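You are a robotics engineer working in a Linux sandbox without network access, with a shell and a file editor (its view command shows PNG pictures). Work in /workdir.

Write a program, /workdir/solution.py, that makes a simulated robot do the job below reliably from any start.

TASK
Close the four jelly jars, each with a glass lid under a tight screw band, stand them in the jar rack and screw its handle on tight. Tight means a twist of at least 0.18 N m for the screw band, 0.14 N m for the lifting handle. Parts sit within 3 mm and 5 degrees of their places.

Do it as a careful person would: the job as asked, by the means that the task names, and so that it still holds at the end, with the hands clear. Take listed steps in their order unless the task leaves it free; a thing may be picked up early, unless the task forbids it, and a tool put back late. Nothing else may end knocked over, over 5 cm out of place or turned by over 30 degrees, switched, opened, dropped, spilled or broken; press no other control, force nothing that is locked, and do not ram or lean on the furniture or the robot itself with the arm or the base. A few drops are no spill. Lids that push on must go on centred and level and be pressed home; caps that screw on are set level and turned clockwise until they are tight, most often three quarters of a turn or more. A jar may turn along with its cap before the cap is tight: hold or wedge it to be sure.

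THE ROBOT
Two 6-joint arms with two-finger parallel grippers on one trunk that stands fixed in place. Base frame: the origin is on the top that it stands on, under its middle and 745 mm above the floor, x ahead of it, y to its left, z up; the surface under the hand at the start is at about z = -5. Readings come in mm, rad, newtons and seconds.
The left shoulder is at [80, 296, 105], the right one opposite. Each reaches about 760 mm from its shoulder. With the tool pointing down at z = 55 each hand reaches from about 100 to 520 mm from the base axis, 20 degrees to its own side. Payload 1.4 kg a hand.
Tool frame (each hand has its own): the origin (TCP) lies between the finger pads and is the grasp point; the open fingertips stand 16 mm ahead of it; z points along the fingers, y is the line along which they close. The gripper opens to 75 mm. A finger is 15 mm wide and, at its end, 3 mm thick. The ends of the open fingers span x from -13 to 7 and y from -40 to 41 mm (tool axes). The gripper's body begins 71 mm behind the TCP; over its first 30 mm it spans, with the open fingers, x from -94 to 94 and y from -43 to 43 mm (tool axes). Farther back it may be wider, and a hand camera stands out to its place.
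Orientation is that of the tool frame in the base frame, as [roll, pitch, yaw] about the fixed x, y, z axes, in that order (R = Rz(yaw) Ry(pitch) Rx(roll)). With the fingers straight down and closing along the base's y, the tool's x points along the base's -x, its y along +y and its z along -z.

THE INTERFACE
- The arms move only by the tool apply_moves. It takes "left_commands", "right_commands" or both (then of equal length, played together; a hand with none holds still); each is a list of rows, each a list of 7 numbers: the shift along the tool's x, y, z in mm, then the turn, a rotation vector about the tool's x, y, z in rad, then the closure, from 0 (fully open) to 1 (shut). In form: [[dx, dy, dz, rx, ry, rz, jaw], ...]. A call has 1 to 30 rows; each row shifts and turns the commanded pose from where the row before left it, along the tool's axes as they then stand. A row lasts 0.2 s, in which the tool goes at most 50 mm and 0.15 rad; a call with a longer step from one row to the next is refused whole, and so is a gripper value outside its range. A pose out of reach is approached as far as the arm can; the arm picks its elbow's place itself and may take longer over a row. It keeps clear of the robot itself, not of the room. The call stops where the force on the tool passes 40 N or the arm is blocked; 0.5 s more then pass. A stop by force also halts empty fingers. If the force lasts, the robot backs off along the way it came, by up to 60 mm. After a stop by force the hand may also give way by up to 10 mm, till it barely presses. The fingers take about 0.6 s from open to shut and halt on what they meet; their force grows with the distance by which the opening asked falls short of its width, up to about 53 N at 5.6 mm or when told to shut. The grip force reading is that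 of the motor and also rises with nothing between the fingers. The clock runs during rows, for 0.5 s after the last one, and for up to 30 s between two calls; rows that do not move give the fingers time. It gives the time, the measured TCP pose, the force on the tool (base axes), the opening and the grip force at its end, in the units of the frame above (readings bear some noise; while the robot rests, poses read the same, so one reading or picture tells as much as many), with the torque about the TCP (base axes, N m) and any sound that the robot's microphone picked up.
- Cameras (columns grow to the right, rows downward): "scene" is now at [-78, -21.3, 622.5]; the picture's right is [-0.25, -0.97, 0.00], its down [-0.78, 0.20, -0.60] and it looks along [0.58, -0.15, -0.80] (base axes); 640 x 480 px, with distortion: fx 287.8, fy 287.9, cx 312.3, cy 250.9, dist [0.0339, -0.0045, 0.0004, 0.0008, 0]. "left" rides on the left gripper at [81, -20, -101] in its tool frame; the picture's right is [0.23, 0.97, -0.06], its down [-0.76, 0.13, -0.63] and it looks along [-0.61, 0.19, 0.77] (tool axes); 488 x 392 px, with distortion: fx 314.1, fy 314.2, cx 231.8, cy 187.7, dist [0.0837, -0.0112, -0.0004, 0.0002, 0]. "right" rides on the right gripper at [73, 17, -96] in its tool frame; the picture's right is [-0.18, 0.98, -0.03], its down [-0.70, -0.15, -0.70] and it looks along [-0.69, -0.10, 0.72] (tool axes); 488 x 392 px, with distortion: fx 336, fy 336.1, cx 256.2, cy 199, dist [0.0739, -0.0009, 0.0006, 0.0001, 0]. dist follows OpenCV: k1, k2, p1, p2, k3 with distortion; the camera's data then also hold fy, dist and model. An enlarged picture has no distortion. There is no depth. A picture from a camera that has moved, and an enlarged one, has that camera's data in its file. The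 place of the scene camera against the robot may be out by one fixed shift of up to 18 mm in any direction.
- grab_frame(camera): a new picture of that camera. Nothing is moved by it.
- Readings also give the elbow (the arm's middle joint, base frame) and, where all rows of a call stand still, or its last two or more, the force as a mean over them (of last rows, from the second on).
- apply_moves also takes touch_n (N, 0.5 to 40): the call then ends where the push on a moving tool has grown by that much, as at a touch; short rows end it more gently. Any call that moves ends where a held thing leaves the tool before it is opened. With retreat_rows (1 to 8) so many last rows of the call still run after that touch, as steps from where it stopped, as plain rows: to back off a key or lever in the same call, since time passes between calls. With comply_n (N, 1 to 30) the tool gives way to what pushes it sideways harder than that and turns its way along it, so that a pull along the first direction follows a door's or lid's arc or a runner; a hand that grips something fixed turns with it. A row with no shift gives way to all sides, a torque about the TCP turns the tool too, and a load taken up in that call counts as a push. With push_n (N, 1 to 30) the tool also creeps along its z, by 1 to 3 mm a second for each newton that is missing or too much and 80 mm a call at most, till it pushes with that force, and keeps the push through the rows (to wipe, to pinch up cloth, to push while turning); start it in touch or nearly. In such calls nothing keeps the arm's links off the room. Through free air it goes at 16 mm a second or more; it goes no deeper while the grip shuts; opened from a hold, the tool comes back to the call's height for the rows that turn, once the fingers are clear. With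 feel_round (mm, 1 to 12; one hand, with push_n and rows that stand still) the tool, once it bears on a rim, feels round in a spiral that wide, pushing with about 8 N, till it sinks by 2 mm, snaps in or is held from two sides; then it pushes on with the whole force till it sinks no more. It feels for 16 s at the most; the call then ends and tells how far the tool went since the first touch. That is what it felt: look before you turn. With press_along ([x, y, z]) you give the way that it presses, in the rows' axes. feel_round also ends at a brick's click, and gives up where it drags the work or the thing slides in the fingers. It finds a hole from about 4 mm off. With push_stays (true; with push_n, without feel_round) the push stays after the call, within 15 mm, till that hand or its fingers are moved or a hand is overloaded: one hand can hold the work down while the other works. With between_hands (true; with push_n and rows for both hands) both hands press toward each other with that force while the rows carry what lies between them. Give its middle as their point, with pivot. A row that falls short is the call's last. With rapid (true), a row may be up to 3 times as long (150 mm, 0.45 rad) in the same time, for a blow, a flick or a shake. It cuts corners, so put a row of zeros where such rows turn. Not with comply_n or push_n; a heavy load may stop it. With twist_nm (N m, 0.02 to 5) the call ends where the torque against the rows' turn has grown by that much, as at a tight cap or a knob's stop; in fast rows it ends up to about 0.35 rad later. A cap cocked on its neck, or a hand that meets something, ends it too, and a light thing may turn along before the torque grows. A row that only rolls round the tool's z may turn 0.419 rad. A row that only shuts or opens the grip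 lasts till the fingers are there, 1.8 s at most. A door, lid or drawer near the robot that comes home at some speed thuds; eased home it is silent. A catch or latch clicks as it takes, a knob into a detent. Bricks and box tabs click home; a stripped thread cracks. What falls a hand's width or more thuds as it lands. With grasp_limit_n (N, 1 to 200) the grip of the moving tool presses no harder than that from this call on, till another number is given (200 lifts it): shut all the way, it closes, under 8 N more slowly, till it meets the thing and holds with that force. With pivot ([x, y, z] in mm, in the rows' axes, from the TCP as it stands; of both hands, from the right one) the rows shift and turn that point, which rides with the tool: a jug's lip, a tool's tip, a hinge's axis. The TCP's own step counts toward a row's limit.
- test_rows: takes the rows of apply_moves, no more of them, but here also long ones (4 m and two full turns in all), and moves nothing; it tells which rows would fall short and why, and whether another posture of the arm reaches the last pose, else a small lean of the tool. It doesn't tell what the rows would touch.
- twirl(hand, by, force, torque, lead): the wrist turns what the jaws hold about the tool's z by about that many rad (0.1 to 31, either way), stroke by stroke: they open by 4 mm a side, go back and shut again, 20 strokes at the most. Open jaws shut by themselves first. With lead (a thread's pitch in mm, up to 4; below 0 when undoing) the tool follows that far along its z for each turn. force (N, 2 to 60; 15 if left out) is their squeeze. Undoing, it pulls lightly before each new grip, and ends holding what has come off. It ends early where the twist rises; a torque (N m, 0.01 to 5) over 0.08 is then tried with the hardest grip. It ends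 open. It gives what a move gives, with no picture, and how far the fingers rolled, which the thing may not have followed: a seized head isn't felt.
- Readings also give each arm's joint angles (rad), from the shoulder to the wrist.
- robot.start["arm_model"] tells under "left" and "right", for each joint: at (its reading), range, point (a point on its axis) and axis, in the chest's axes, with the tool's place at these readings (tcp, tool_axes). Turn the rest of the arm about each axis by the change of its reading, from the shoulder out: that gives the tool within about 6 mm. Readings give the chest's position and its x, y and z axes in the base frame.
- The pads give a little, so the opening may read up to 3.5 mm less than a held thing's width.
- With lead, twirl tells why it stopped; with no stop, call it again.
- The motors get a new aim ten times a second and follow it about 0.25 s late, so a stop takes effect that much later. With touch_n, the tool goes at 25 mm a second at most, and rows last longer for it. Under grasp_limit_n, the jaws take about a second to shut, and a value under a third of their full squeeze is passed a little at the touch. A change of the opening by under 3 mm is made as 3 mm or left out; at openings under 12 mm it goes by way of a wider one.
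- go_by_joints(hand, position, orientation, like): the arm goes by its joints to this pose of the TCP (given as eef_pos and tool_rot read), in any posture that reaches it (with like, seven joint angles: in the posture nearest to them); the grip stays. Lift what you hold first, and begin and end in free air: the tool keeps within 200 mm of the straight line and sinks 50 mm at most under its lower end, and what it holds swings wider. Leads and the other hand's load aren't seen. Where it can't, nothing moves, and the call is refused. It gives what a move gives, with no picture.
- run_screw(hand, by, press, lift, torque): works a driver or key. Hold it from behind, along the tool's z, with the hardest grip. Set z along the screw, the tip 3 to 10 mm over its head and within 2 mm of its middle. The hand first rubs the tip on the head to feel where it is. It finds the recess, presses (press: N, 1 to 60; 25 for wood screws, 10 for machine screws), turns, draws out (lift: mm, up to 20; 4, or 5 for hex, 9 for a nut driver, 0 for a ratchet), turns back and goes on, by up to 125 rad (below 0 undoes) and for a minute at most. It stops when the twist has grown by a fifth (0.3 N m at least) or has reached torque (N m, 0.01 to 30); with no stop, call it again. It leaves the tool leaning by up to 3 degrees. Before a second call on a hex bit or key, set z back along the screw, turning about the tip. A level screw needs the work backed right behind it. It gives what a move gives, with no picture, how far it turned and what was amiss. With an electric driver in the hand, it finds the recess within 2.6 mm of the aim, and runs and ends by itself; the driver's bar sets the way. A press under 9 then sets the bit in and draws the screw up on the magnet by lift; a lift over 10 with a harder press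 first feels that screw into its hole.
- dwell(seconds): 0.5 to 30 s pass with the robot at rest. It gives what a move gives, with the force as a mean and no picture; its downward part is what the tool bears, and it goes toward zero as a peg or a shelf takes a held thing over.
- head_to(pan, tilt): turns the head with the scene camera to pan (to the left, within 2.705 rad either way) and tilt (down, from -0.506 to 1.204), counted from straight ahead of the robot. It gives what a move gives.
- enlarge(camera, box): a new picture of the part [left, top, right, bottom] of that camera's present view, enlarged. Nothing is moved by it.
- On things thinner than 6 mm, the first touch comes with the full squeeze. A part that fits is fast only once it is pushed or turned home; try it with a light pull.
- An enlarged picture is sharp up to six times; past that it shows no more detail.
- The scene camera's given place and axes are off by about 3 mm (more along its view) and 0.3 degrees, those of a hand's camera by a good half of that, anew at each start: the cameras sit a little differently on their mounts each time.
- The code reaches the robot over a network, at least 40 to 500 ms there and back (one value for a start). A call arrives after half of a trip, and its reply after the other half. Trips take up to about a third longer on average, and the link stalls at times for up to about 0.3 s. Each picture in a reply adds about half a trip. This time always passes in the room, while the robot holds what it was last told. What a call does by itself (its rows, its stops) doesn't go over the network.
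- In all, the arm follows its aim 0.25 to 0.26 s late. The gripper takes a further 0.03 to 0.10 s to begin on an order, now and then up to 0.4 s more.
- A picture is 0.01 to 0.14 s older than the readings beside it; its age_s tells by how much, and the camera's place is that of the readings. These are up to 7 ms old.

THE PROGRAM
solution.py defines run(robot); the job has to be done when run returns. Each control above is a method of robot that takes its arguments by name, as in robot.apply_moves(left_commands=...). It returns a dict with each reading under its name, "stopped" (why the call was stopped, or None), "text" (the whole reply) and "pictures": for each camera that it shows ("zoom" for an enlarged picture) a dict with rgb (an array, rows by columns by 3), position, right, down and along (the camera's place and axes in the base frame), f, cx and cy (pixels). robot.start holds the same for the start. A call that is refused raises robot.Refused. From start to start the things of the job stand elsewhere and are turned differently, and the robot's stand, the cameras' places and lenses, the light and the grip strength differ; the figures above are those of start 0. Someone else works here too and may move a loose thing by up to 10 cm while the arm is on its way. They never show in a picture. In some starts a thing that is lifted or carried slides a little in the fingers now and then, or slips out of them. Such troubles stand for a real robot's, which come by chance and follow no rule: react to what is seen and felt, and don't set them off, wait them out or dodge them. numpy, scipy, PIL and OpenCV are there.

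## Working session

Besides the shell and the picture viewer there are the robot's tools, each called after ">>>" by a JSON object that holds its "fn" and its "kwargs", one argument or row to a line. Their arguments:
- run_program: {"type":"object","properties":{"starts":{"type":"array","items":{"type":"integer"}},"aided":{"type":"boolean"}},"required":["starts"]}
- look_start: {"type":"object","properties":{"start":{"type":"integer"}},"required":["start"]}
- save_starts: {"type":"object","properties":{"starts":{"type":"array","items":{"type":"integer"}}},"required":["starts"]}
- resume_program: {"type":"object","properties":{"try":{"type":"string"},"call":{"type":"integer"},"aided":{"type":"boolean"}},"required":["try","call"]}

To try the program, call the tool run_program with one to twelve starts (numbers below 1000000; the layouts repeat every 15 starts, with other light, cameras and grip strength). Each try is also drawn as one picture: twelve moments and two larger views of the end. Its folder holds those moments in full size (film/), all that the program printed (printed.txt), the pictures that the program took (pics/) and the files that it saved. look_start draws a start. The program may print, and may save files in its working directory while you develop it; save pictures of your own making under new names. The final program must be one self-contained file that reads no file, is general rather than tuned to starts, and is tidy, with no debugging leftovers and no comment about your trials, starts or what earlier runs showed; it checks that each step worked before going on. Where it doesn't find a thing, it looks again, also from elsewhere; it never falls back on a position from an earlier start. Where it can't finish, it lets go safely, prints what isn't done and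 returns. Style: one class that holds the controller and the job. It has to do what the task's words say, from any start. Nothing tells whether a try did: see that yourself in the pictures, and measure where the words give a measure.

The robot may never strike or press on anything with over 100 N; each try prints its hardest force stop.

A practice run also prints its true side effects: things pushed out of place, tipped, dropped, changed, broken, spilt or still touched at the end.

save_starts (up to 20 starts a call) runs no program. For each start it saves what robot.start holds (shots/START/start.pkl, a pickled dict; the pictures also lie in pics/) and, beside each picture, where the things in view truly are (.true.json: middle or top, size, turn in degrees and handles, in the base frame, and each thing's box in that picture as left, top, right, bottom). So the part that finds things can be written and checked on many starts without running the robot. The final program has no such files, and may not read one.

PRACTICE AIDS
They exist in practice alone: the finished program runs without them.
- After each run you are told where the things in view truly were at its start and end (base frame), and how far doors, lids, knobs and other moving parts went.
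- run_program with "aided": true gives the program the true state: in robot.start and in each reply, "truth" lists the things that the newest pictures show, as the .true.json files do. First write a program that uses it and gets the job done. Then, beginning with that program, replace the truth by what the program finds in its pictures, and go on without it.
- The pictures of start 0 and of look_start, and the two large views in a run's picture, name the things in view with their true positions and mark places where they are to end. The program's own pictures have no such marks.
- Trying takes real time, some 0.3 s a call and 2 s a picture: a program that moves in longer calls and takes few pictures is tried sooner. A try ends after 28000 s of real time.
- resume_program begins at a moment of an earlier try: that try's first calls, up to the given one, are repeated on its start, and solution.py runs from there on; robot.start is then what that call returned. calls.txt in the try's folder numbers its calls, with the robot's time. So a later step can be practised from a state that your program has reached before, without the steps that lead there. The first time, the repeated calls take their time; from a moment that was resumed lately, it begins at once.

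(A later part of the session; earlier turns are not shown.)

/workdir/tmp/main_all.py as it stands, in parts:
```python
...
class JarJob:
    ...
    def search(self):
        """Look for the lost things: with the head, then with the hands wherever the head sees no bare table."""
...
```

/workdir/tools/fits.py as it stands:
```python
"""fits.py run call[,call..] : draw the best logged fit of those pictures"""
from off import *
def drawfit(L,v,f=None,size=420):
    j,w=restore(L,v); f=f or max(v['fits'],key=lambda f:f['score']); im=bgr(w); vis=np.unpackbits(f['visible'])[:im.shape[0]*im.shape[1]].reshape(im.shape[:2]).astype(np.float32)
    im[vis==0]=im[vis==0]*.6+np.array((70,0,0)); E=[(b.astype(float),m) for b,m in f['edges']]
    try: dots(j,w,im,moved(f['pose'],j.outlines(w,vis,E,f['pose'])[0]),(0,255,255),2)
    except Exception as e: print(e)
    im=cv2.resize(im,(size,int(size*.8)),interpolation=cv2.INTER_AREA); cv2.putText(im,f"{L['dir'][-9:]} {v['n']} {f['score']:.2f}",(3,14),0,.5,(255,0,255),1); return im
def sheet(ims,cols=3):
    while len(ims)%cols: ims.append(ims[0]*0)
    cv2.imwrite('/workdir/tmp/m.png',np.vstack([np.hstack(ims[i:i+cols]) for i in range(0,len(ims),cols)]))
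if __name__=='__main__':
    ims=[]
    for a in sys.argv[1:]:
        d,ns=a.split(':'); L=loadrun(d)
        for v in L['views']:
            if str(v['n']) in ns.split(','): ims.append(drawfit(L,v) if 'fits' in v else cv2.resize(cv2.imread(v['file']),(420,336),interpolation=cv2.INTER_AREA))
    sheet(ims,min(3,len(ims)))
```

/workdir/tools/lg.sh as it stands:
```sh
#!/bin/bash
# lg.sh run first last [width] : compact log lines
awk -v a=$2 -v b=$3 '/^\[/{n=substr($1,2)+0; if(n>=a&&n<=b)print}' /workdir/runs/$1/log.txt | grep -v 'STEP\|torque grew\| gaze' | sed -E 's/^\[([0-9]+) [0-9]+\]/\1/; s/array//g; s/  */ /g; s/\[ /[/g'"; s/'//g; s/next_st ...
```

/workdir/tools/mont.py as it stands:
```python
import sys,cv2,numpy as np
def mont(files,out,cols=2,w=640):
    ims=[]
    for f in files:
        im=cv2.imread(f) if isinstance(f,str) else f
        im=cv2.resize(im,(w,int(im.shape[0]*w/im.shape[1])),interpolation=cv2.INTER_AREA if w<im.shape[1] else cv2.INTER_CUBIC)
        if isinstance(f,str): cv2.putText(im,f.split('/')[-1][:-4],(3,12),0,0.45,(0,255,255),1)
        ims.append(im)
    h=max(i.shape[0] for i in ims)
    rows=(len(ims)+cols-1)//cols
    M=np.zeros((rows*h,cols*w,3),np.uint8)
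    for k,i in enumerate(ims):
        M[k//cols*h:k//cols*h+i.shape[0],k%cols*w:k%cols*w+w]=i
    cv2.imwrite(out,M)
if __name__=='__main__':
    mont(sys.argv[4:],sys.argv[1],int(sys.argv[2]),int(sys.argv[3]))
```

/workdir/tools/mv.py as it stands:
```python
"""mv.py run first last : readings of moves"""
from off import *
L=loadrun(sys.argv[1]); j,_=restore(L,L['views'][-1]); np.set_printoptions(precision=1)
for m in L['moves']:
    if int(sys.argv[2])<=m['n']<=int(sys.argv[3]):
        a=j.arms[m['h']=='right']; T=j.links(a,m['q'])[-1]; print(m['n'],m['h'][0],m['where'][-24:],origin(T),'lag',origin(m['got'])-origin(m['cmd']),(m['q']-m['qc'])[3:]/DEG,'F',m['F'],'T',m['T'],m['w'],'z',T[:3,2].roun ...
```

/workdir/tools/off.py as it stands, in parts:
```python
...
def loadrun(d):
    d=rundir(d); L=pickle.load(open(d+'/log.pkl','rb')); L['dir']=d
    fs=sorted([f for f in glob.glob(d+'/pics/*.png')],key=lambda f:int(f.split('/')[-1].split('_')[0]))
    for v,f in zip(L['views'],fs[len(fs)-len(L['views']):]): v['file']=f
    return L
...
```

View /workdir/tmp/m_a.png

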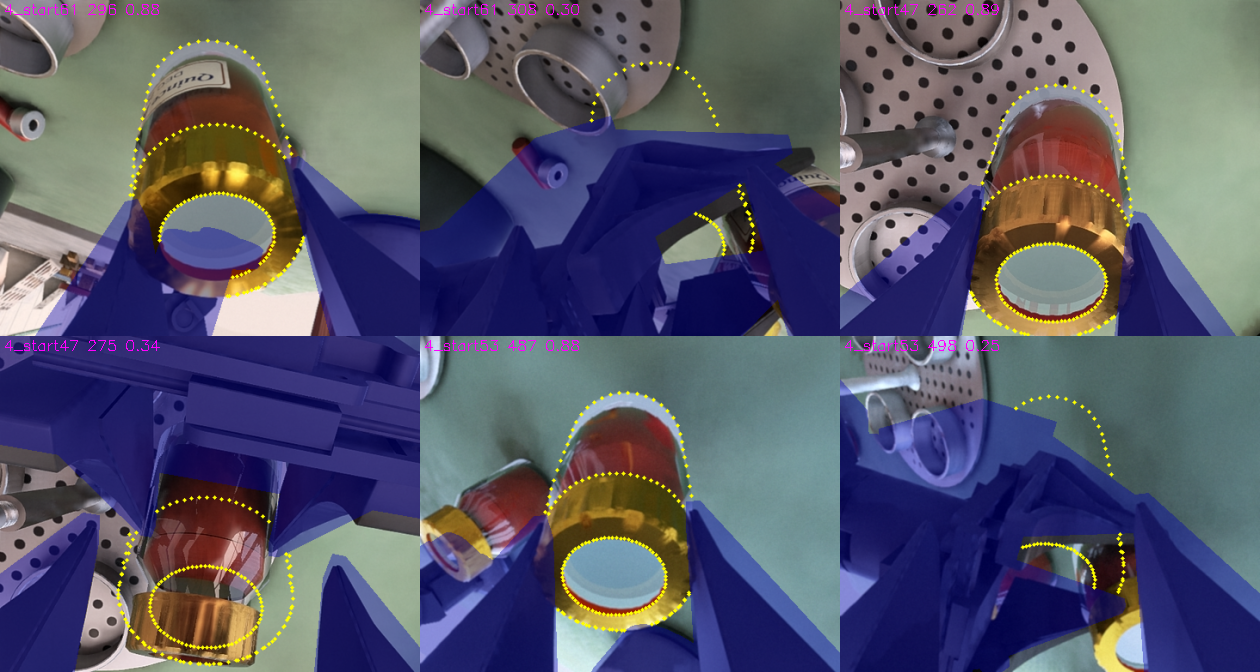

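```bash
cd /workdir/tools && python mv.py 024_start61 295 312; echo; python mv.py 024_start47 262 279; echo; python mv.py 024_start53 487 500; ls ../runs/024_start61 ../runs/024_start61/film; sed -n 299,310p ../runs/024_start61/calls.txt | cut -c1-250
```

```text
295 r se_jar/screw_band/travel [ 222.4 -167.6   99.2] lag [-3.3 -5.5 -3.4] [1.5 1.1 0. ] F [0.4, -0.6, -1.3] T [-0.13, 0.05, 0.02] 51.0 z [0.04, 0.63, -0.77]
297 l se_jar/screw_band/travel [267.8 -86.5  78.5] lag [ 2.1  2.6 -1. ] [ 0.5  0.1 -0.9] F [0.9, -1.2, -0.2] T [0.04, 0.0, 0.01] 75.0 z [-0.59, -0.66, -0.47]
298 l rew_band/settle/straight [ 228.2 -130.4   48.8] lag [ 0.9  1.6 -0.7] [ 1.1 -0.1 -0.8] F [-2.9, 5.0, 0.5] T [-0.03, 0.02, 0.0] 75.0 z [-0.59, -0.66, -0.47]
299 l rew_band/settle/straight [ 227.2 -131.2   48.4] lag [-0.1  0.7 -0.9] [-0.2  0.1  0.3] F [1.9, -1.7, -1.5] T [0.04, -0.02, -0.03] 75.0 z [-0.59, -0.66, -0.46]
300 l rew_band/settle/straight [ 227.1 -131.8   48.7] lag [-0.2  0.1 -0.6] [-0.8  0.1  0.3] F [2.3, -2.0, 0.5] T [0.01, -0.03, 0.01] 75.0 z [-0.59, -0.66, -0.46]
301 l /grasp/grasp/set_fingers [ 226.5 -131.8   48.5] lag [-0.8  0.1 -0.7] [-0.9  0.   0.3] F [-0.1, 1.1, 0.5] T [-0.09, -0.04, -0.02] 56.0 z [-0.59, -0.66, -0.46]
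302 r nd/tighten/stroke/stroke [ 228.  -167.3   98.5] lag [ 2.3 -6.  -3.6] [ 0.3  2.6 -1. ] F [1.2, -1.2, -2.9] T [-0.14, -0.03, 0.07] 51.0 z [0.06, 0.62, -0.78]
303 r nd/tighten/stroke/stroke [ 224.9 -168.    91.9] lag [-1.4 -7.3 -9.4] [ 0.5  4.5 -0.1] F [3.3, -3.0, -3.8] T [0.0, 0.2, 0.24] 51.0 z [0.04, 0.6, -0.8]
304 r nd/tighten/stroke/stroke [ 224.6 -167.5   91.6] lag [-1.6 -6.9 -9.4] [0.6 3.9 0.4] F [1.5, -4.0, -1.5] T [-0.09, 0.17, 0.18] 51.0 z [0.04, 0.6, -0.8]
305 r /regrip_band/set_fingers [ 225.1 -161.9   99.5] lag [-0.5 -1.3 -1.5] [0.3 0.6 0.2] F [-0.1, -1.3, 0.0] T [-0.09, 0.06, -0.02] 75.0 z [0.04, 0.65, -0.76]
306 r egrip_band/stroke/stroke [ 263.8 -171.9  109.2] lag [ 38.6 -11.2   5.8] [-7.6  9.   2.5] F [17.0, -3.8, -3.1] T [-0.05, 0.64, -0.42] 75.0 z [0.23, 0.59, -0.78]
307 r egrip_band/stroke/stroke [ 266.2 -174.4  109.9] lag [ 41.1 -13.6   6.4] [-8.2  9.4  3.3] F [17.5, -3.3, -1.6] T [-0.08, 0.65, -0.52] 75.0 z [0.24, 0.58, -0.78]
309 r rip_band/settle/straight [ 278.6 -167.6  116.3] lag [12.9  6.9 10.5] [-3.5  0.2 -0.1] F [0.8, -0.1, 3.2] T [0.11, -0.06, -0.03] 75.0 z [0.29, 0.6, -0.75]
310 r rip_band/settle/straight [ 276.9 -171.5  113.2] lag [11.1  3.2  7.5] [-3.1 -0.2 -0.8] F [5.4, 0.5, 6.0] T [0.12, -0.06, -0.11] 75.0 z [0.28, 0.6, -0.75]
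311 r /grasp/grasp/set_fingers [ 285.6 -167.5  120.6] lag [20.1  7.4 14.3] [-5.8 -0.3 -1.2] F [9.2, 6.6, 4.6] T [-0.5, 0.46, -0.23] 37.0 z [0.31, 0.61, -0.73]
312 r /grasp/grasp/set_fingers [ 275.9 -172.1  112.1] lag [10.   2.6  6.5] [-2.6 -0.1 -1. ] F [4.8, 0.6, 3.5] T [0.08, -0.09, -0.07] 75.0 z [0.28, 0.59, -0.75]

263 r se_jar/screw_band/travel [328.5 187.7 107.3] lag [0.  0.6 3. ] [-2.   0.   1.4] F [4.1, 2.0, 1.9] T [-0.06, 0.0, 0.02] 75.1 z [-0.53, 0.77, -0.35]
264 r rew_band/settle/straight [292.7 237.5  84.1] lag [-0.6  0.9  3.1] [-0.7 -0.2  0.5] F [-1.1, -1.4, 0.0] T [0.01, 0.02, -0.02] 75.1 z [-0.54, 0.76, -0.35]
265 r rew_band/settle/straight [293.1 237.3  80.3] lag [-0.2  0.8 -0.7] [ 0.4 -0.2  0.1] F [-0.6, -3.8, -0.1] T [-0.01, 0.01, 0.03] 75.1 z [-0.54, 0.76, -0.36]
266 r rew_band/settle/straight [293.3 235.6  79.2] lag [-0.1 -0.8 -1.9] [-1.1  0.4  0.4] F [5.0, 5.0, 0.4] T [-0.01, 0.05, 0.05] 75.1 z [-0.53, 0.76, -0.36]
267 r rew_band/settle/straight [294.6 237.5  82.5] lag [1.3 1.  1.5] [ 1.4  0.1 -0.5] F [-3.8, -4.3, -0.2] T [0.0, 0.04, 0.0] 75.1 z [-0.54, 0.76, -0.36]
268 r /grasp/grasp/set_fingers [293.5 237.   81.2] lag [0.2 0.5 0.2] [ 0.8 -0.2 -0.1] F [1.9, 2.9, -0.2] T [-0.16, 0.12, -0.07] 55.1 z [-0.54, 0.76, -0.36]
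269 l nd/tighten/stroke/stroke [278.9 254.7 137.5] lag [-6.1  6.4 -3.5] [1.5 2.6 0.1] F [-0.5, 1.4, -5.1] T [0.24, 0.14, 0.1] 50.2 z [0.22, -0.3, -0.93]
270 l nd/tighten/stroke/stroke [280.7 257.9 136.7] lag [-4.6  9.9 -3.2] [1.2 3.7 1.1] F [2.1, 4.4, -2.4] T [-0.18, 0.16, -0.05] 50.0 z [0.23, -0.27, -0.93]
271 l nd/tighten/stroke/stroke [281.7 257.6 136.6] lag [-3.7  9.8 -3.2] [0.8 3.9 1.7] F [4.7, 2.1, -0.5] T [0.16, 0.45, 0.01] 50.0 z [0.24, -0.27, -0.93]
272 l /regrip_band/set_fingers [281.1 254.  137.3] lag [-4.3  6.2 -2.5] [1.1 2.9 1.6] F [-0.2, 1.7, -2.0] T [-0.01, 0.01, 0.01] 74.9 z [0.23, -0.29, -0.93]
273 l egrip_band/stroke/stroke [286.9 247.4 141.2] lag [ 1.5 -0.5  1.2] [-0.2  0.2  0.3] F [0.0, 1.2, 0.7] T [-0.02, 0.05, -0.07] 75.1 z [0.25, -0.33, -0.91]
274 l egrip_band/stroke/stroke [287.1 247.4 140.9] lag [ 1.8 -0.5  0.9] [-0.4  0.2  0.3] F [-0.8, 0.4, -2.1] T [-0.01, -0.08, -0.04] 75.1 z [0.25, -0.33, -0.91]
276 l rip_band/settle/straight [288.  246.9 137.2] lag [ 1.  -0.5  1.3] [-0.1  0.3  0.5] F [0.8, 2.4, 1.3] T [0.0, -0.02, -0.02] 75.1 z [0.26, -0.33, -0.91]
277 l rip_band/settle/straight [287.2 247.6 135.1] lag [ 0.1  0.2 -0.8] [-0.4 -0.1  0.2] F [0.8, 0.3, 0.2] T [-0.01, 0.01, 0.0] 75.1 z [0.26, -0.33, -0.91]
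278 l /grasp/grasp/set_fingers [287.1 247.3 135.3] lag [-0.  -0.1 -0.6] [-0.3 -0.1 -0. ] F [0.8, 1.3, 0.7] T [-0.03, -0.03, -0.02] 0.0 z [0.26, -0.33, -0.91]
279 l /grasp/grasp/set_fingers [287.1 247.4 135.3] lag [-0.   0.  -0.6] [-0.3 -0.1 -0.1] F [0.5, -0.5, 0.5] T [-0.01, -0.02, -0.01] 74.7 z [0.26, -0.33, -0.91]

488 l se_jar/screw_band/travel [246.1   5.6  82.8] lag [2.3 2.1 2.6] [ 1.8  0.4 -0.7] F [-2.9, 1.8, 0.2] T [0.02, 0.02, -0.01] 75.0 z [-0.49, -0.74, -0.46]
489 l rew_band/settle/straight [214.5 -43.7  53.1] lag [2.6 1.1 2.5] [ 1.  -0.2 -0.5] F [1.8, 0.1, 1.3] T [0.01, 0.02, -0.04] 75.0 z [-0.49, -0.75, -0.45]
490 l rew_band/settle/straight [210.9 -46.1  50.9] lag [-1.  -1.2  0.3] [-0.7 -0.   0.7] F [-1.1, 1.1, 0.9] T [0.02, 0.04, 0.0] 75.0 z [-0.49, -0.74, -0.45]
491 l rew_band/settle/straight [212.2 -44.9  50.7] lag [ 0.2 -0.   0.1] [ 1.1  0.3 -0.8] F [-2.6, 0.6, 0.8] T [0.02, 0.01, -0.02] 75.0 z [-0.49, -0.74, -0.46]
492 l /grasp/grasp/set_fingers [212.6 -45.   50.3] lag [ 0.6 -0.1 -0.3] [ 0.9  0.2 -0.8] F [-1.0, -1.3, 2.1] T [0.17, -0.16, -0.05] 55.2 z [-0.49, -0.74, -0.46]
493 r nd/tighten/stroke/stroke [206.6 -75.  101. ] lag [-4.  -6.6 -2.5] [ 2.   0.5 -0.4] F [-4.4, -2.8, -7.1] T [0.07, -0.09, 0.07] 51.0 z [0.11, 0.53, -0.84]
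494 r nd/tighten/stroke/stroke [207.6 -73.5  98.2] lag [-3.1 -5.6 -4.3] [ 2.   0.7 -1.3] F [3.9, 1.3, -2.8] T [-0.12, 0.15, 0.16] 51.0 z [0.11, 0.53, -0.84]
495 r nd/tighten/stroke/stroke [208.3 -73.2  97.9] lag [-2.4 -5.4 -4.5] [ 1.7  0.2 -1.7] F [-0.1, 0.5, -2.3] T [0.11, -0.14, -0.03] 51.0 z [0.11, 0.54, -0.84]
496 r /regrip_band/set_fingers [211.4 -70.2 101.5] lag [ 0.7 -2.5 -0.9] [ 0.7  0.1 -1.1] F [0.9, 0.4, 0.4] T [-0.05, -0.01, -0.01] 75.0 z [0.12, 0.55, -0.83]
497 r egrip_band/stroke/stroke [248.  -65.9 129.9] lag [38.   1.9 26.3] [-7.5  8.9  2.6] F [11.2, -0.5, 3.8] T [0.2, 0.19, -0.55] 75.0 z [0.33, 0.58, -0.75]
499 r rip_band/settle/straight [257.2 -65.9 134.9] lag [9.4 0.  9.8] [-1.9  1.6  0.2] F [1.6, -1.8, 2.9] T [0.04, 0.09, -0.03] 75.0 z [0.37, 0.59, -0.72]
500 r rip_band/settle/straight [256.3 -65.4 133.4] lag [8.5 0.5 8.3] [-2.   2.1  0.3] F [5.0, -3.8, 6.7] T [0.2, 0.14, -0.02] 75.0 z [0.37, 0.58, -0.72]
../runs/024_start61:
calls.txt
film
film.png
log.pkl
log.txt
pics
printed.txt
solution.py

../runs/024_start61/film:
00_0s.png
01_17s.png
02_43s.png
03_87s.png
04_140s.png
05_177s.png
06_229s.png
07_324s.png
08_427s.png
09_496s.png
10_571s.png
11_667s.png
299 553.1 s apply_moves
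300 554.4 s apply_moves
301 555.8 s apply_moves
302 562.8 s apply_moves
303 571.5 s apply_moves
304 573.3 s apply_moves
305 574.6 s apply_moves
306 581.2 s apply_moves
307 582.1 s apply_moves
308 582.2 s enlarge
309 584.3 s apply_moves
310 585.8 s apply_moves
```

```bash
cd /workdir/runs && for d in 024_start* 022_start36; do echo $d; grep -E "fit (screw_band|regrip_band)" $d/log.txt | sed -E 's/ +/ /g; s/lid\[[^ ]* [^ ]* [^ ]* //; s/fit //; s/\[ /[/g' | awk '{print}' | sed -E 's/^\[([0-9]+) [0-9]+\] ([a-z]{3})[a-z_]* \[[^]]*\] d/\1 \2/; s/\] \[[^]]*\] /] /' | cut -c1-110; done
```

```text
024_start45
144 scr [2.3 0.1 1. ] 0.84 jar[134, 82, 96]y52t25 band[121, 97, 137]y37t25
155 reg [-1.5 5. 3.8] 0.83 jar[137, 79, 89]y50t27 band[126, 95, 128]y155t27
286 scr [2.7 0.6 1.1] 0.92 jar[157, -112, 94]y-176t22 band[162, -129, 137]y-34t22
299 reg [-3. 5.5 8.4] 0.89 jar[153, -107, 83]y-176t25 band[157, -125, 123]y77t25
406 scr [-1.2 0.6 1.8] 0.88 jar[164, -117, 113]y173t18 band[167, -131, 158]y-63t18
417 reg [0.5 5.7 6.9] 0.93 jar[167, -114, 105]y173t21 band[170, -129, 146]y50t21
525 scr [-1.9 0.5 0.7] 0.92 jar[275, -277, 127]y-21t18 band[265, -286, 171]y172t18
538 reg [-7.6 6.6 -5.2] 0.44 jar[275, -275, 118]y-20t19 band[267, -286, 160]y-71t19
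024_start47
165 scr [4.6 0.2 0.4] 0.92 jar[286, 272, 122]y100t16 band[279, 282, 166]y-42t16
177 reg [-3.9 1.4 6.2] 0.86 jar[285, 271, 113]y100t17 band[279, 282, 155]y75t17
262 scr [-5.6 0.2 0.7] 0.89 jar[293, 254, 85]y157t23 band[283, 269, 128]y-108t23
275 reg [-1.5 -2. -1. ] 0.34 jar[297, 257, 69]y171t62 band[277, 289, 90]y-63t62
024_start48
197 scr [4.9 -0.6 1.1] 0.79 jar[121, 14, 56]y-138t32 band[114, 37, 95]y80t32
209 reg [0.4 8.1 5.2] 0.82 jar[118, 9, 49]y-140t35 band[113, 33, 84]y-148t35
330 scr [3. -0.2 0.6] 0.86 jar[388, -243, 65]y159t39 band[375, -269, 101]y118t39
342 reg [-4.3 8. -1. ] 0.47 jar[389, -236, 56]y159t40 band[378, -262, 89]y-125t40
486 scr [0.5 -0.2 0.4] 0.87 jar[330, -238, 101]y166t26 band[314, -250, 142]y-180t26
496 reg [-4. 8. 3.1] 0.80 jar[331, -234, 95]y166t26 band[316, -247, 134]y-49t26
585 scr [2.3 -0.2 0.5] 0.91 jar[368, -118, 104]y42t11 band[366, -127, 150]y-165t11
595 reg [2.3 5.5 4.8] 0.50 jar[367, -116, 96]y41t15 band[367, -128, 138]y-44t15
024_start50
168 scr [7. 0.4 1.9] 0.87 jar[278, -113, 112]y-115t12 band[276, -122, 159]y-45t12
180 reg [1.9 6.9 12.6] 0.82 jar[275, -109, 100]y-116t14 band[274, -120, 144]y78t14
282 scr [4. 0.5 -2.2] 0.76 band[326, -163, 161]y138t10
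024_start52
024_start53
144 scr [-7.2 -0.4 -0.5] 0.94 jar[141, 97, 91]y126t25 band[128, 112, 133]y84t25
157 reg [-4.5 3.9 1.6] 0.60 jar[142, 93, 84]y126t26 band[131, 108, 123]y-149t26
264 scr [-2.2 -0.3 0.2] 0.97 jar[285, 186, 121]y-33t18 band[273, 193, 165]y47t18
276 reg [-4.4 3.5 5.4] 0.86 jar[288, 182, 113]y-33t18 band[278, 191, 154]y164t18
366 scr [-0.9 -0.3 0.2] 0.93 jar[285, 179, 94]y-36t21 band[282, 196, 137]y-58t21
378 reg [-4.5 -1.5 4.3] 0.86 jar[288, 177, 89]y-37t22 band[286, 193, 129]y60t22
487 scr [-0.4 0.8 -1.9] 0.88 jar[209, -54, 56]y-116t33 band[204, -78, 95]y-45t33
498 reg [-3.3 2.6 -6.5] 0.25 
024_start54
175 scr [1.7 0.3 1.1] 0.96 jar[109, -81, 87]y133t27 band[98, -99, 128]y96t27
187 reg [-4. 1.2 5.6] 0.94 jar[106, -76, 81]y133t29 band[95, -94, 119]y-159t29
293 scr [4.6 -0.7 0.3] 0.88 jar[283, 67, 102]y125t22 band[274, 82, 144]y-134t22
304 reg [-1.2 3.3 -0.3] 0.85 jar[284, 66, 98]y125t24 band[276, 81, 137]y-6t24
024_start61
141 scr [1.8 0.9 0.5] 0.89 jar[170, -52, 79]y21t32 band[178, -75, 118]y6t32
153 reg [-0.6 7.4 8.3] 0.93 jar[168, -45, 70]y21t34 band[176, -68, 106]y129t34
296 scr [5.6 1.1 0.2] 0.88 jar[218, -140, 58]y64t39 band[216, -170, 94]y124t39
308 reg [-7.5 6.9 2.1] 0.30 
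022_start36
223 scr [1.7 0.1 1.6] 0.88 jar[215, 190, 117]y-81t17 band[205, 200, 161]y-162t17
320 scr [2.4 0.1 0.8] 0.87 jar[324, 239, 110]y-165t20 band[317, 253, 153]y83t20
432 scr [-0.2 0. 1.4] 0.89 jar[296, 208, 133]y163t11 band[292, 216, 178]y103t11
546 scr [-3. 0. 0.5] 0.84 jar[282, 10, 81]y1t25 band[282, 29, 123]y-13t25
```

```bash
cd /workdir/tools && cat > /tmp/v.py <<'E'
import sys; sys.path.insert(0,'/workdir/tools')
from off import *
ims=[]
for d,n in (('024_start61',308),('024_start53',498),('024_start47',275)):
    L=loadrun(d)
    v=[v for v in L['views'] if v['n']==n][0]; im=cv2.imread(v['file']); ims.append(cv2.resize(im,(600,480)))
    print([(t['name'],np.round(t['centre']).tolist(),t['tilt']) for t in v['truth'] if t['tilt']>5])
im=cv2.imread('/workdir/runs/024_start61/film/10_571s.png'); print(im.shape); ims.append(cv2.resize(im,(600,480)))
cv2.imwrite('/workdir/tmp/m.png',np.vstack([np.hstack(ims[:2]),np.hstack(ims[2:])]))
E
python /tmp/v.py; grep '!!' ../runs/024_start{61,53,47,54}/log.txt | grep -v "torque grew" | cut -c1-220 | head -20
```

```text
[('quince jelly jar', [194.0, -138.0, 55.0], 51), ('glass lid', [184.0, -171.0, 80.0], 51), ('screw band', [184.0, -171.0, 82.0], 51), ('lifting handle', [328.0, 82.0, 6.0], 99)]
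[('glass lid', [186.0, -72.0, 71.0], 45), ('quince jelly jar', [194.0, -42.0, 42.0], 45), ('screw band', [186.0, -72.0, 72.0], 45), ('lifting handle', [482.0, 341.0, 2.0], 99)]
[('quince jelly jar', [297.0, 257.0, 69.0], 62), ('glass lid', [276.0, 289.0, 88.0], 62), ('screw band', [277.0, 289.0, 90.0], 62), ('lifting handle', [380.0, 548.0, 1.0], 99)]
(400, 640, 3)
../runs/024_start54/log.txt:[125 207] !! ['stopped in row 5 (right hand): it sank and bears again, or is held from two sides; the commanded pose is now the measured one']
```

View /workdir/tmp/m.png

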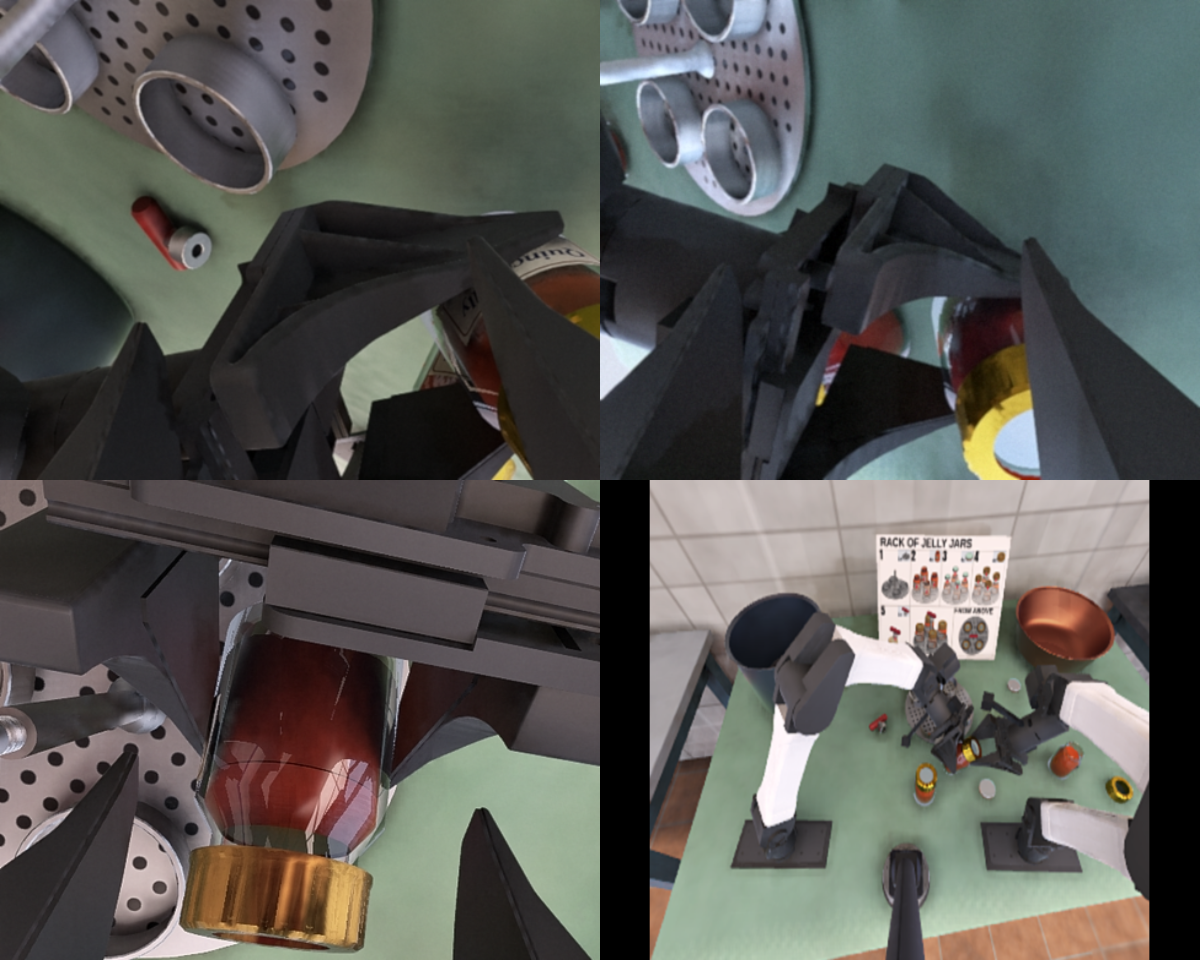

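```bash
cd /workdir/tools && ./lg.sh 024_start50 195 300 200; echo; ./lg.sh 024_start52 120 175 200
```

```text
198 plan close_jar/cover (right, lid, ([326., -492., 3.]), ([113., -42., 76.]), tilt, 0, cost, 0.0) 0.7s
200 fit locate [330.5 -497.9 7.4] d [5. -5.7 -3. ] [0.1 0. -0. ] 1.00 lid[326, -506, 6]y-53t0
204 grasp right F[-0.6 -0.2 1.2] T[-0.02, 0.01, -0.05] w41.4
207 fit locate [110.1 -41.8 44.7] d [-2.3 0.4 -3.7] [1.2 -0.1 0. ] 0.78 jar[114, -51, 40]y103t0
209 fit cover [71.5 -1.6 122.6] d [-1.1 0.4 0.2] [0.1 -0.3 -0. ] 0.96 lid[72, -10, 109]y52t1
215 press {} [109.4 -44. 92.1] -> [109.7 -43.9 81.7] F[1.1 2.7 5.8] T[0.09, 0.04, -0.01] w41.4 None
219 fit locate [111.3 -42.4 45.2] d [1.4 -0.4 -4. ] [-0.1 -0.1 0. ] 0.74 lid[111, -53, 86]y52t13 jar[114, -51, 40]y103t0
222 plan close_jar/relocate (right, jar, ([112., -41., -0.]), ([290., -440., 0.]), tilt, 0, cost, 4.6) 1.2s
224 fit locate [112.2 -41.5 45. ] d [0.9 0.8 -0.2] [1.1 0.4 0. ] 0.65 lid[111, -53, 86]y52t13 jar[114, -51, 40]y103t0
231 grasp right F[0.5 1.9 0.5] T[0.0, -0.02, -0.01] w55.4
234 fit set_down [288.7 -440.5 69. ] d [-0.4 0.1 -1.2] [-0.2 -0.2 -0.1] 0.76 lid[285, -450, 108]y-8t15 jar[287, -451, 61]y42t2
236 press {} [289.2 -443. 10.6] -> [288.7 -443. 0.5] F[1. -0.1 3.5] T[-0.04, -0.19, 0.02] w55.4 None
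240 plan close_jar/cover (right, band, ([118., -432., 0.]), ([289., -443., 79.]), tilt, 5, cost, 0.2) 0.5s
242 fit locate [120.1 -426.4 11.3] d [2. 5.1 0.5] [0.4 0.2 0. ] 0.95 band[118, -432, 9]y-27t0
249 grasp right F[1.2 -0.2 1.6] T[-0.1, 0.0, 0.0] w50.8
252 fit locate [288.2 -442.9 43.2] d [-0.3 -0.4 -2.8] [1.5 -0.4 0. ] 0.62 lid[283, -450, 86]y-8t12 jar[285, -451, 40]y42t0
254 fit cover [329.2 -403.1 149.7] d [0.4 0.7 1.1] [-0. -0.6 0. ] 0.98 band[329, -415, 139]y-42t1
260 press {} [288. -443. 96.3] -> [286.9 -441.7 80.5] F[1.6 -1.5 6.3] T[-0.02, -0.17, 0.01] w50.8 None
264 fit locate [286.7 -442.3 52.8] d [-1.2 -0.6 5. ] [-0. -1.1 0. ] 0.76 lid[283, -451, 86]y-8t12 jar[285, -451, 40]y42t0 band[283, -451, 91]y-42t2
269 fit locate [286.8 -444. 51.5] d [1.7 -0.8 -1.3] [-0.3 0.3 0. ] 0.66 lid[283, -451, 86]y-8t12 jar[285, -451, 40]y42t0 band[283, -451, 91]y-42t2
274 grasp right F[-0.6 1. -1. ] T[0.0, -0.03, 0.0] w50.4
276 stroke 235 235 False [289.5 -445.9 90.4] F[1.6 -2.5 3.3] T[-0.03, -0.01, 0.11] w50.0 Tax 0.11
279 grasp right F[-1.1 1.2 0. ] T[-0.02, 0.01, -0.01] w50.0
282 fit screw_band [329.1 -154.8 159.9] d [4. 0.5 -2.2] [-1.2 1.3 0. ] 0.76 band[326, -163, 161]y138t10
289 grasp left F[0.4 -0.4 0.3] T[0.0, -0.03, -0.03] w74.9
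292 SETBACK the left hand missed a jar [close_jar, screw_band, grasp, grasp]
298 fit set_down [292.8 -440.8 104.3] d [-0.9 0.1 1.2] [0.2 -0.1 0.1] 0.76 lid[281, -451, 86]y-176t23 jar[283, -456, 40]y-43t0 band[287, -447, 109]y-38t1
300 press {} [279.2 -440.8 18.6] -> [280.8 -442.2 19.4] F[-0.6 0.4 6.8] T[-0.18, 0.16, 0.07] w50.0 None
300 SETBACK something is in the way under a jar [recover, clear_hands, put_aside, set_down]

123 press {} [197.1 406.7 90.2] -> [198.2 407.6 75.3] F[-1.8 0.3 4.6] T[0.05, -0.03, -0.02] w41.5 None
127 fit locate [198. 406.8 45.2] d [0.8 0.8 -2. ] [0.3 0.2 0. ] 0.88 jar[198, 418, 36]y-9t0 lid[198, 416, 78]y28t0
130 plan close_jar/cover (left, band, ([143., 58., 5.]), ([198., 408., 79.]), tilt, 0, cost, 0.0) 1.2s
132 fit locate [146.5 55.4 11.3] d [3.2 -2.7 -4.5] [-0.1 0.1 0. ] 0.94 band[147, 67, 5]y51t0
139 grasp left F[0.5 1.8 -0.7] T[-0.01, -0.02, -0.02] w50.2
142 fit locate [197.5 407.1 44.5] d [-0.5 0.3 -0.8] [-0.1 -0.1 0. ] 0.88 jar[198, 418, 36]y-9t0 lid[198, 416, 78]y28t0
144 fit cover [260.3 368.4 146.7] d [-0.5 -0.5 0.8] [-0.2 -0.1 -0. ] 1.00 band[262, 379, 133]y171t0
149 press {} [197.6 406.9 97.3] -> [199.5 407.2 82.6] F[-0.2 -0.3 6.7] T[0.09, 0.07, -0.02] w50.2 None
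153 fit locate [191.8 405.8 53. ] d [-5.7 -1.3 4. ] [0.1 -0.1 0. ] 0.41 jar[199, 417, 36]y-9t0 lid[198, 418, 78]y26t0 band[194, 419, 84]y172t28
155 fit identify [193.2 431.6 26.6] d [2.4 -13. -1.4] [-0. -0.3 -1.1] 0.31 jar[199, 417, 36]y-9t0 lid[198, 418, 78]y26t0 band[194, 419, 84]y172t28
155 SETBACK a jar or something near it isnt where it was [close_jar, cover, locate]
164 fit identify [198. 405.9 51.3] d [-12. -10.8 1.3] [-0. 0.2 0. ] 0.31 jar[199, 417, 36]y-9t0 lid[198, 418, 78]y26t0 band[194, 419, 84]y172t28
165 fit identify [229.7 -456.4 46.7] d [-7. -6.4 1.2] [-0.1 0.3 0. ] 0.20 
166 fit identify [534. -364.1 48.7] d [4. 5.9 3.2] [-0.1 0.3 0. ] 0.25 
167 fit identify [516.2 -357.9 48.2] d [12.8 -4.6 2.7] [-0. -0.1 0. ] 0.31 
168 fit identify [214.6 435.1 30.3] d [-4.5 2.5 2.3] [0. -0.5 -0.1] 0.45 jar[199, 417, 36]y-9t0 lid[198, 418, 78]y26t0 band[194, 419, 84]y172t28
169 fit identify [230.9 418.9 28.1] d [-12.8 17.3 0.1] [0. -0.1 0.1] 0.21 jar[199, 417, 36]y-9t0 lid[198, 418, 78]y26t0 band[194, 419, 84]y172t28
169 fit identify [226.6 413. 30.6] d [-11.1 9. 2.6] [-0. -0.1 0.8] 0.30 jar[199, 417, 36]y-9t0 lid[198, 418, 78]y26t0 band[194, 419, 84]y172t28
170 fit identify [212.3 412.8 28.3] d [-3.4 3.4 0.3] [-0. 0.3 -1.7] 0.35 jar[199, 417, 36]y-9t0 lid[198, 418, 78]y26t0 band[194, 419, 84]y172t28
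170 fit identify [212.1 411.6 25.6] d [2.3 -4.8 -2.4] [0. 0. -1.3] 0.46 jar[199, 417, 36]y-9t0 lid[198, 418, 78]y26t0 band[194, 419, 84]y172t28
173 fit identify [552.2 -365.2 47.5] d [8.9 4.8 2. ] [-0.1 0.2 0. ] 0.24 
174 fit identify [508.4 -351.2 46.4] d [-8.3 5.5 0.9] [0.2 -0.4 0. ] 0.35 
```

```bash
cd /workdir/tools && cat > seats.py <<'E'
"""seats.py runs... : lid/band seating stats"""
import sys,re,glob,numpy as np
np.set_printoptions(precision=1,suppress=True)
num=lambda s:np.array([float(x) for x in re.findall(r'-?\d+\.?\d*',s)])
out={'lid':[],'band':[]}
for d in sum((sorted(glob.glob('/workdir/runs/'+a)) for a in sys.argv[1:]),[]):
    L=open(d+'/log.txt').read().split('\n')
    for i,l in enumerate(L):
        if 'fit cover' in l:
            loc=[x for x in L[:i] if 'fit locate' in x][-1]; J=num(re.search(r'locate \[(.*?)\]',loc)[1]); kind='band' if 'band[' in l else 'lid'
            J[2]-=41 if kind=='lid' else 45.5
            P=[];k=i+1
            while k<len(L) and 'fit' not in L[k]:
                if ' press' in L[k]: P.append([num(x) for x in re.findall(r'\[(.*?)\]',L[k])[1:3]])
                k+=1
            if not P: continue
            t=re.search(kind+r'\[.*?t(\d+)',L[k]); sc=re.search(r'\] (\d\.\d\d)',L[k])
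            out[kind].append(f"{d[-2:]}:{l.split()[0][1:]} z{J[2]:.1f} hov{(P[0][0]-J)[:2]} end{P[0][1]-J} n{len(P)} t{t and t[1]} {sc[1]}")
for k,v in out.items():
    print(k)
    for a in v: print(re.sub(r' +',' ',a))
E
python seats.py '024*' 022_start36
```

```text
lid
45:86 z2.2 hov[ 0.7 -0.5] end[ 0.6 0.6 74.5] n1 t0 0.86
45:228 z0.7 hov[-1. -0.5] end[-0.6 0.2 78.2] n1 t10 0.65
45:350 z0.8 hov[-1.2 -1.1] end[-1.4 -1.4 78.4] n1 t12 0.73
45:468 z2.9 hov[-0.3 0.6] end[-0.7 -0.3 74.2] n1 t0 0.86
47:112 z1.9 hov[-0.5 -0.7] end[ 0. -0.2 74.3] n1 t0 0.95
47:206 z2.4 hov[ 0. -0.5] end[ 0.3 -1.2 73.6] n1 t0 0.90
48:140 z1.0 hov[-0.1 -0.4] end[ 0.9 0.2 74.3] n1 t0 0.89
48:275 z1.9 hov[ 0. -0.3] end[ 0.3 -0.1 73.1] n1 t0 0.90
48:390 z-5.2 hov[0.1 0.1] end[-0.3 0. 86.8] n3 t1 1.00
48:429 z1.9 hov[0.2 2.5] end[ 0.5 0.3 74.2] n1 t0 0.90
48:526 z4.4 hov[0.1 0.8] end[-0.3 -0.8 71.3] n1 t0 0.92
50:112 z2.8 hov[-0.1 -1.9] end[-0.5 -2.7 78.2] n1 t11 0.63
50:209 z3.7 hov[-0.7 -2.2] end[-0.4 -2.1 78. ] n1 t13 0.74
52:117 z1.8 hov[-0.2 0.4] end[ 0.9 1.3 73.5] n1 t0 0.88
53:87 z3.1 hov[-0.4 0.4] end[-0.7 1. 77.4] n1 t10 0.83
53:207 z0.4 hov[ 0.4 -0.8] end[ 0.7 -0.9 74.3] n1 t0 0.91
53:309 z0.0 hov[-0.6 -0.3] end[-1.3 -1. 79.5] n2 t0 0.90
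53:430 z0.8 hov[-0.5 0.1] end[ 1.1 -0.3 73.6] n1 t0 0.85
54:118 z-0.4 hov[-0.5 0. ] end[-0.7 -0.5 80.1] n2 t0 0.91
54:235 z0.6 hov[-0.8 -2.4] end[-0.7 -2.5 79. ] n1 t14 0.77
54:355 z0.5 hov[ 0. -0.1] end[-0.9 0.1 75.4] n1 t0 0.93
61:86 z2.2 hov[-0.1 -0.8] end[ 0.3 -0.9 73.1] n1 t0 0.91
61:241 z1.2 hov[-0.1 -0.5] end[-1.4 -1.5 77.9] n1 t0 0.93
36:165 z2.3 hov[ 0. -1.9] end[ 0. -2.4 78.2] n1 t0 0.88
36:262 z2.0 hov[-0.7 -0.6] end[ 0.2 -0.3 73.9] n1 t0 0.82
36:377 z2.5 hov[ 0.2 -0.4] end[ 0.1 -0.1 72.2] n1 t0 0.94
36:488 z3.0 hov[ 0.1 -0.1] end[-0.6 0.8 79.6] n2 t0 0.91
band
45:113 z-0.9 hov[0.4 0.3] end[ 0.3 0.2 82.5] n1 t0 0.81
45:255 z-3.1 hov[-0.7 0.1] end[-0.2 -0.4 83. ] n1 t0 0.78
45:376 z-1.4 hov[-0.8 0.6] end[-0.7 -1. 81.7] n1 t3 0.73
45:495 z-0.3 hov[-0.4 1.2] end[-0.3 1.4 79.9] n1 t0 0.85
47:134 z-1.6 hov[ 0.3 -0.1] end[ 0.1 -0.7 79.8] n1 t0 0.79
47:232 z-0.9 hov[0.1 0.1] end[-1.1 -0.5 79.5] n1 t0 0.82
48:166 z0.5 hov[ 0.1 -0.8] end[ 0.9 -0.2 78.4] n1 t0 0.80
48:302 z-1.7 hov[-1. 0.6] end[-0.7 -0.1 82.9] n1 t0 0.76
48:456 z1.2 hov[0.4 0.6] end[-1.5 1.1 79.4] n1 t0 0.80
48:555 z2.3 hov[0.6 1.1] end[ 2. 0.4 82. ] n1 t0 0.79
50:139 z1.8 hov[ 0. -1.2] end[-0.9 -2.1 80.2] n1 t3 0.74
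50:254 z-2.3 hov[-0.2 -0.1] end[-1.3 1.2 82.8] n1 t2 0.76
52:144 z-1.0 hov[ 0.1 -0.2] end[ 2. 0.1 83.6] n1 t28 0.41
53:114 z-1.8 hov[-0.8 -0.4] end[-0.8 -0.7 80.9] n1 t0 0.81
53:234 z-1.3 hov[-1. -0.7] end[-0.9 -1. 78.8] n1 t0 0.73
53:336 z-1.3 hov[-0.1 -1.1] end[-0.7 -1.9 79.1] n1 t0 0.84
53:457 z-1.4 hov[-0.5 -0.6] end[-0.7 -0.9 81.9] n1 t0 0.73
54:147 z-1.2 hov[-0.1 0. ] end[ 1.5 -0.7 81.7] n1 t0 0.81
54:262 z-2.8 hov[-0.6 -0.5] end[ 0.4 -1.5 81.1] n1 t0 0.87
54:382 z-1.6 hov[ 1.7 -0.2] end[ 0.3 -0.9 82.6] n1 t29 0.40
61:111 z-0.6 hov[-0.7 -0.2] end[-2.1 -2.9 81. ] n1 t0 0.73
61:268 z-1.8 hov[0.1 0.2] end[-2.5 -1.1 80.4] n1 t0 0.72
36:192 z0.1 hov[0.6 0.7] end[-0.1 -0.7 82. ] n1 t0 0.81
36:290 z0.7 hov[-0.9 -1. ] end[-0.8 -2.1 78.3] n1 t0 0.81
36:404 z-0.4 hov[-0.1 -0.6] end[-1.1 -2. 81.5] n1 t0 0.81
36:515 z-1.3 hov[ 0.2 -0.2] end[ 0.7 0.6 78.6] n1 t0 0.79
```

```bash
cd /workdir/tools && ./lg.sh 024_start54 378 392 200; python mv.py 024_start52 145 152;  python mv.py 024_start54 383 390; python fits.py 024_start52:142,144,153 024_start54:380,382,391 024_start50:207,219 024_start52:127
```

```text
380 fit locate [226.6 -405.3 43.9] d [-1.6 -0.2 0.3] [0.1 -0. 0. ] 0.92 jar[217, -415, 39]y-143t0 lid[217, -414, 82]y-31t0 band[257, -377, 138]y-136t1
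382 fit cover [264.6 -366.3 148.2] d [0.1 0.4 1.4] [0.3 -0.4 0.1] 0.99 band[257, -377, 138]y-136t1
388 press {} [228.3 -405.5 97.7] -> [226.9 -406.2 81. ] F[-0.3 -0.5 6.8] T[-0.1, -0.01, 0.03] w50.4 None
392 fit locate [219.6 -408.2 43.8] d [7.1 -2.8 -4.6] [0.1 0.3 0. ] 0.40 jar[218, -415, 39]y-142t0 lid[216, -415, 82]y-30t0 band[211, -414, 88]y-136t29
145 l se_jar/cover/seat/travel [198.  406.7 117.1] lag [ 0.5 -0.8  0.5] [ 0.1 -0.   0.5] F [1.3, 0.7, 1.0] T [-0.02, -0.01, 0.01] 50.2 z [0.0, -0.01, -1.0]
146 l ver/seat/settle/straight [197.9 406.6 117.1] lag [ 0.5 -0.9  0.5] [ 0.1 -0.   0.5] F [1.0, 1.3, 0.4] T [-0.01, -0.01, 0.0] 50.2 z [0.0, -0.01, -1.0]
147 l ver/seat/settle/straight [196.8 408.2 117. ] lag [-0.7  0.8  0.3] [ 0.1  0.1 -0.2] F [0.1, -0.9, -1.0] T [-0.01, 0.02, 0.02] 50.2 z [0.0, -0.01, -1.0]
148 l ver/seat/settle/straight [197.6 407.7 117. ] lag [0.1 0.2 0.2] [ 0.1  0.1 -0. ] F [-1.4, -1.8, -0.9] T [-0.01, -0.02, -0.01] 50.2 z [-0.0, -0.01, -1.0]
149 l r/cover/seat/press/press [199.5 407.9 102.3] lag [  1.8  -0.1 -14.4] [-3.3  0.1  0.3] F [-0.2, -0.3, 6.7] T [0.09, 0.07, -0.02] 50.2 z [-0.0, -0.01, -1.0]
150 l et_go/let_go/set_fingers [199.6 408.3 100.8] lag [ 0.   0.4 -1.5] [-0.4 -0.1 -0.1] F [1.6, 1.8, 1.2] T [-0.02, -0.01, -0.01] 75.1 z [0.0, -0.01, -1.0]
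151 l r/let_go/let_go/straight [199.8 410.1 134.9] lag [ 0.2  1.6 -1.9] [-0.6 -0.  -0.3] F [-1.0, -2.9, -2.5] T [0.04, -0.03, 0.01] 75.1 z [0.0, -0.01, -1.0]
152 l _jar/cover/locate/travel [200.2 409.9 134.7] lag [ 0.4 -0.2 -0.1] [-0.1 -0.   0. ] F [-0.8, -0.7, 0.0] T [0.01, -0.03, -0.01] 75.1 z [0.0, -0.0, -1.0]
383 r se_jar/cover/seat/travel [ 226.1 -404.8  116.7] lag [-0.5  0.6 -0.2] [ 0.1  0.1 -0. ] F [3.7, -1.3, 1.3] T [0.0, 0.0, -0.05] 50.4 z [-0.01, 0.01, -1.0]
384 r ver/seat/settle/straight [ 225.9 -404.6  116.5] lag [-0.7  0.8 -0.4] [0.1 0.1 0. ] F [1.2, 0.4, -0.5] T [0.03, 0.04, -0.06] 50.4 z [-0.01, 0.01, -1.0]
385 r ver/seat/settle/straight [ 226.6 -405.8  116.6] lag [ 0.  -0.4 -0.3] [ 0.1  0.1 -0.1] F [-1.1, 2.1, -0.4] T [0.01, 0.04, -0.03] 50.4 z [-0.01, 0.01, -1.0]
386 r ver/seat/settle/straight [ 227.5 -405.5  116. ] lag [ 0.9 -0.1 -0.9] [-0.5  0.   0.1] F [3.8, -0.7, 1.4] T [0.0, 0.04, -0.04] 50.4 z [0.0, 0.01, -1.0]
387 r ver/seat/settle/straight [ 228.3 -405.9  118.2] lag [ 1.7 -0.5  1.3] [0.2 0.  0.2] F [-0.5, 2.2, -2.2] T [-0.05, -0.02, -0.03] 50.4 z [-0.0, 0.01, -1.0]
388 r r/cover/seat/press/press [ 226.9 -406.6  101.6] lag [  0.   -1.2 -15.3] [-3.5  0.1 -0.1] F [-0.3, -0.5, 6.8] T [-0.1, -0.01, 0.03] 50.4 z [-0.0, 0.01, -1.0]
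389 r et_go/let_go/set_fingers [ 226.  -406.1  100.3] lag [-0.9  0.5 -1.3] [-0.2  0.  -0. ] F [0.5, -0.4, 1.2] T [0.05, 0.06, -0.02] 75.0 z [-0.01, 0.01, -1.0]
390 r r/let_go/let_go/straight [ 226.9 -408.3  133.8] lag [ 0.5 -1.8 -2.5] [-0.8 -0.  -0.2] F [-1.9, 1.7, -3.3] T [-0.03, -0.03, 0.01] 75.0 z [-0.0, 0.01, -1.0]
```

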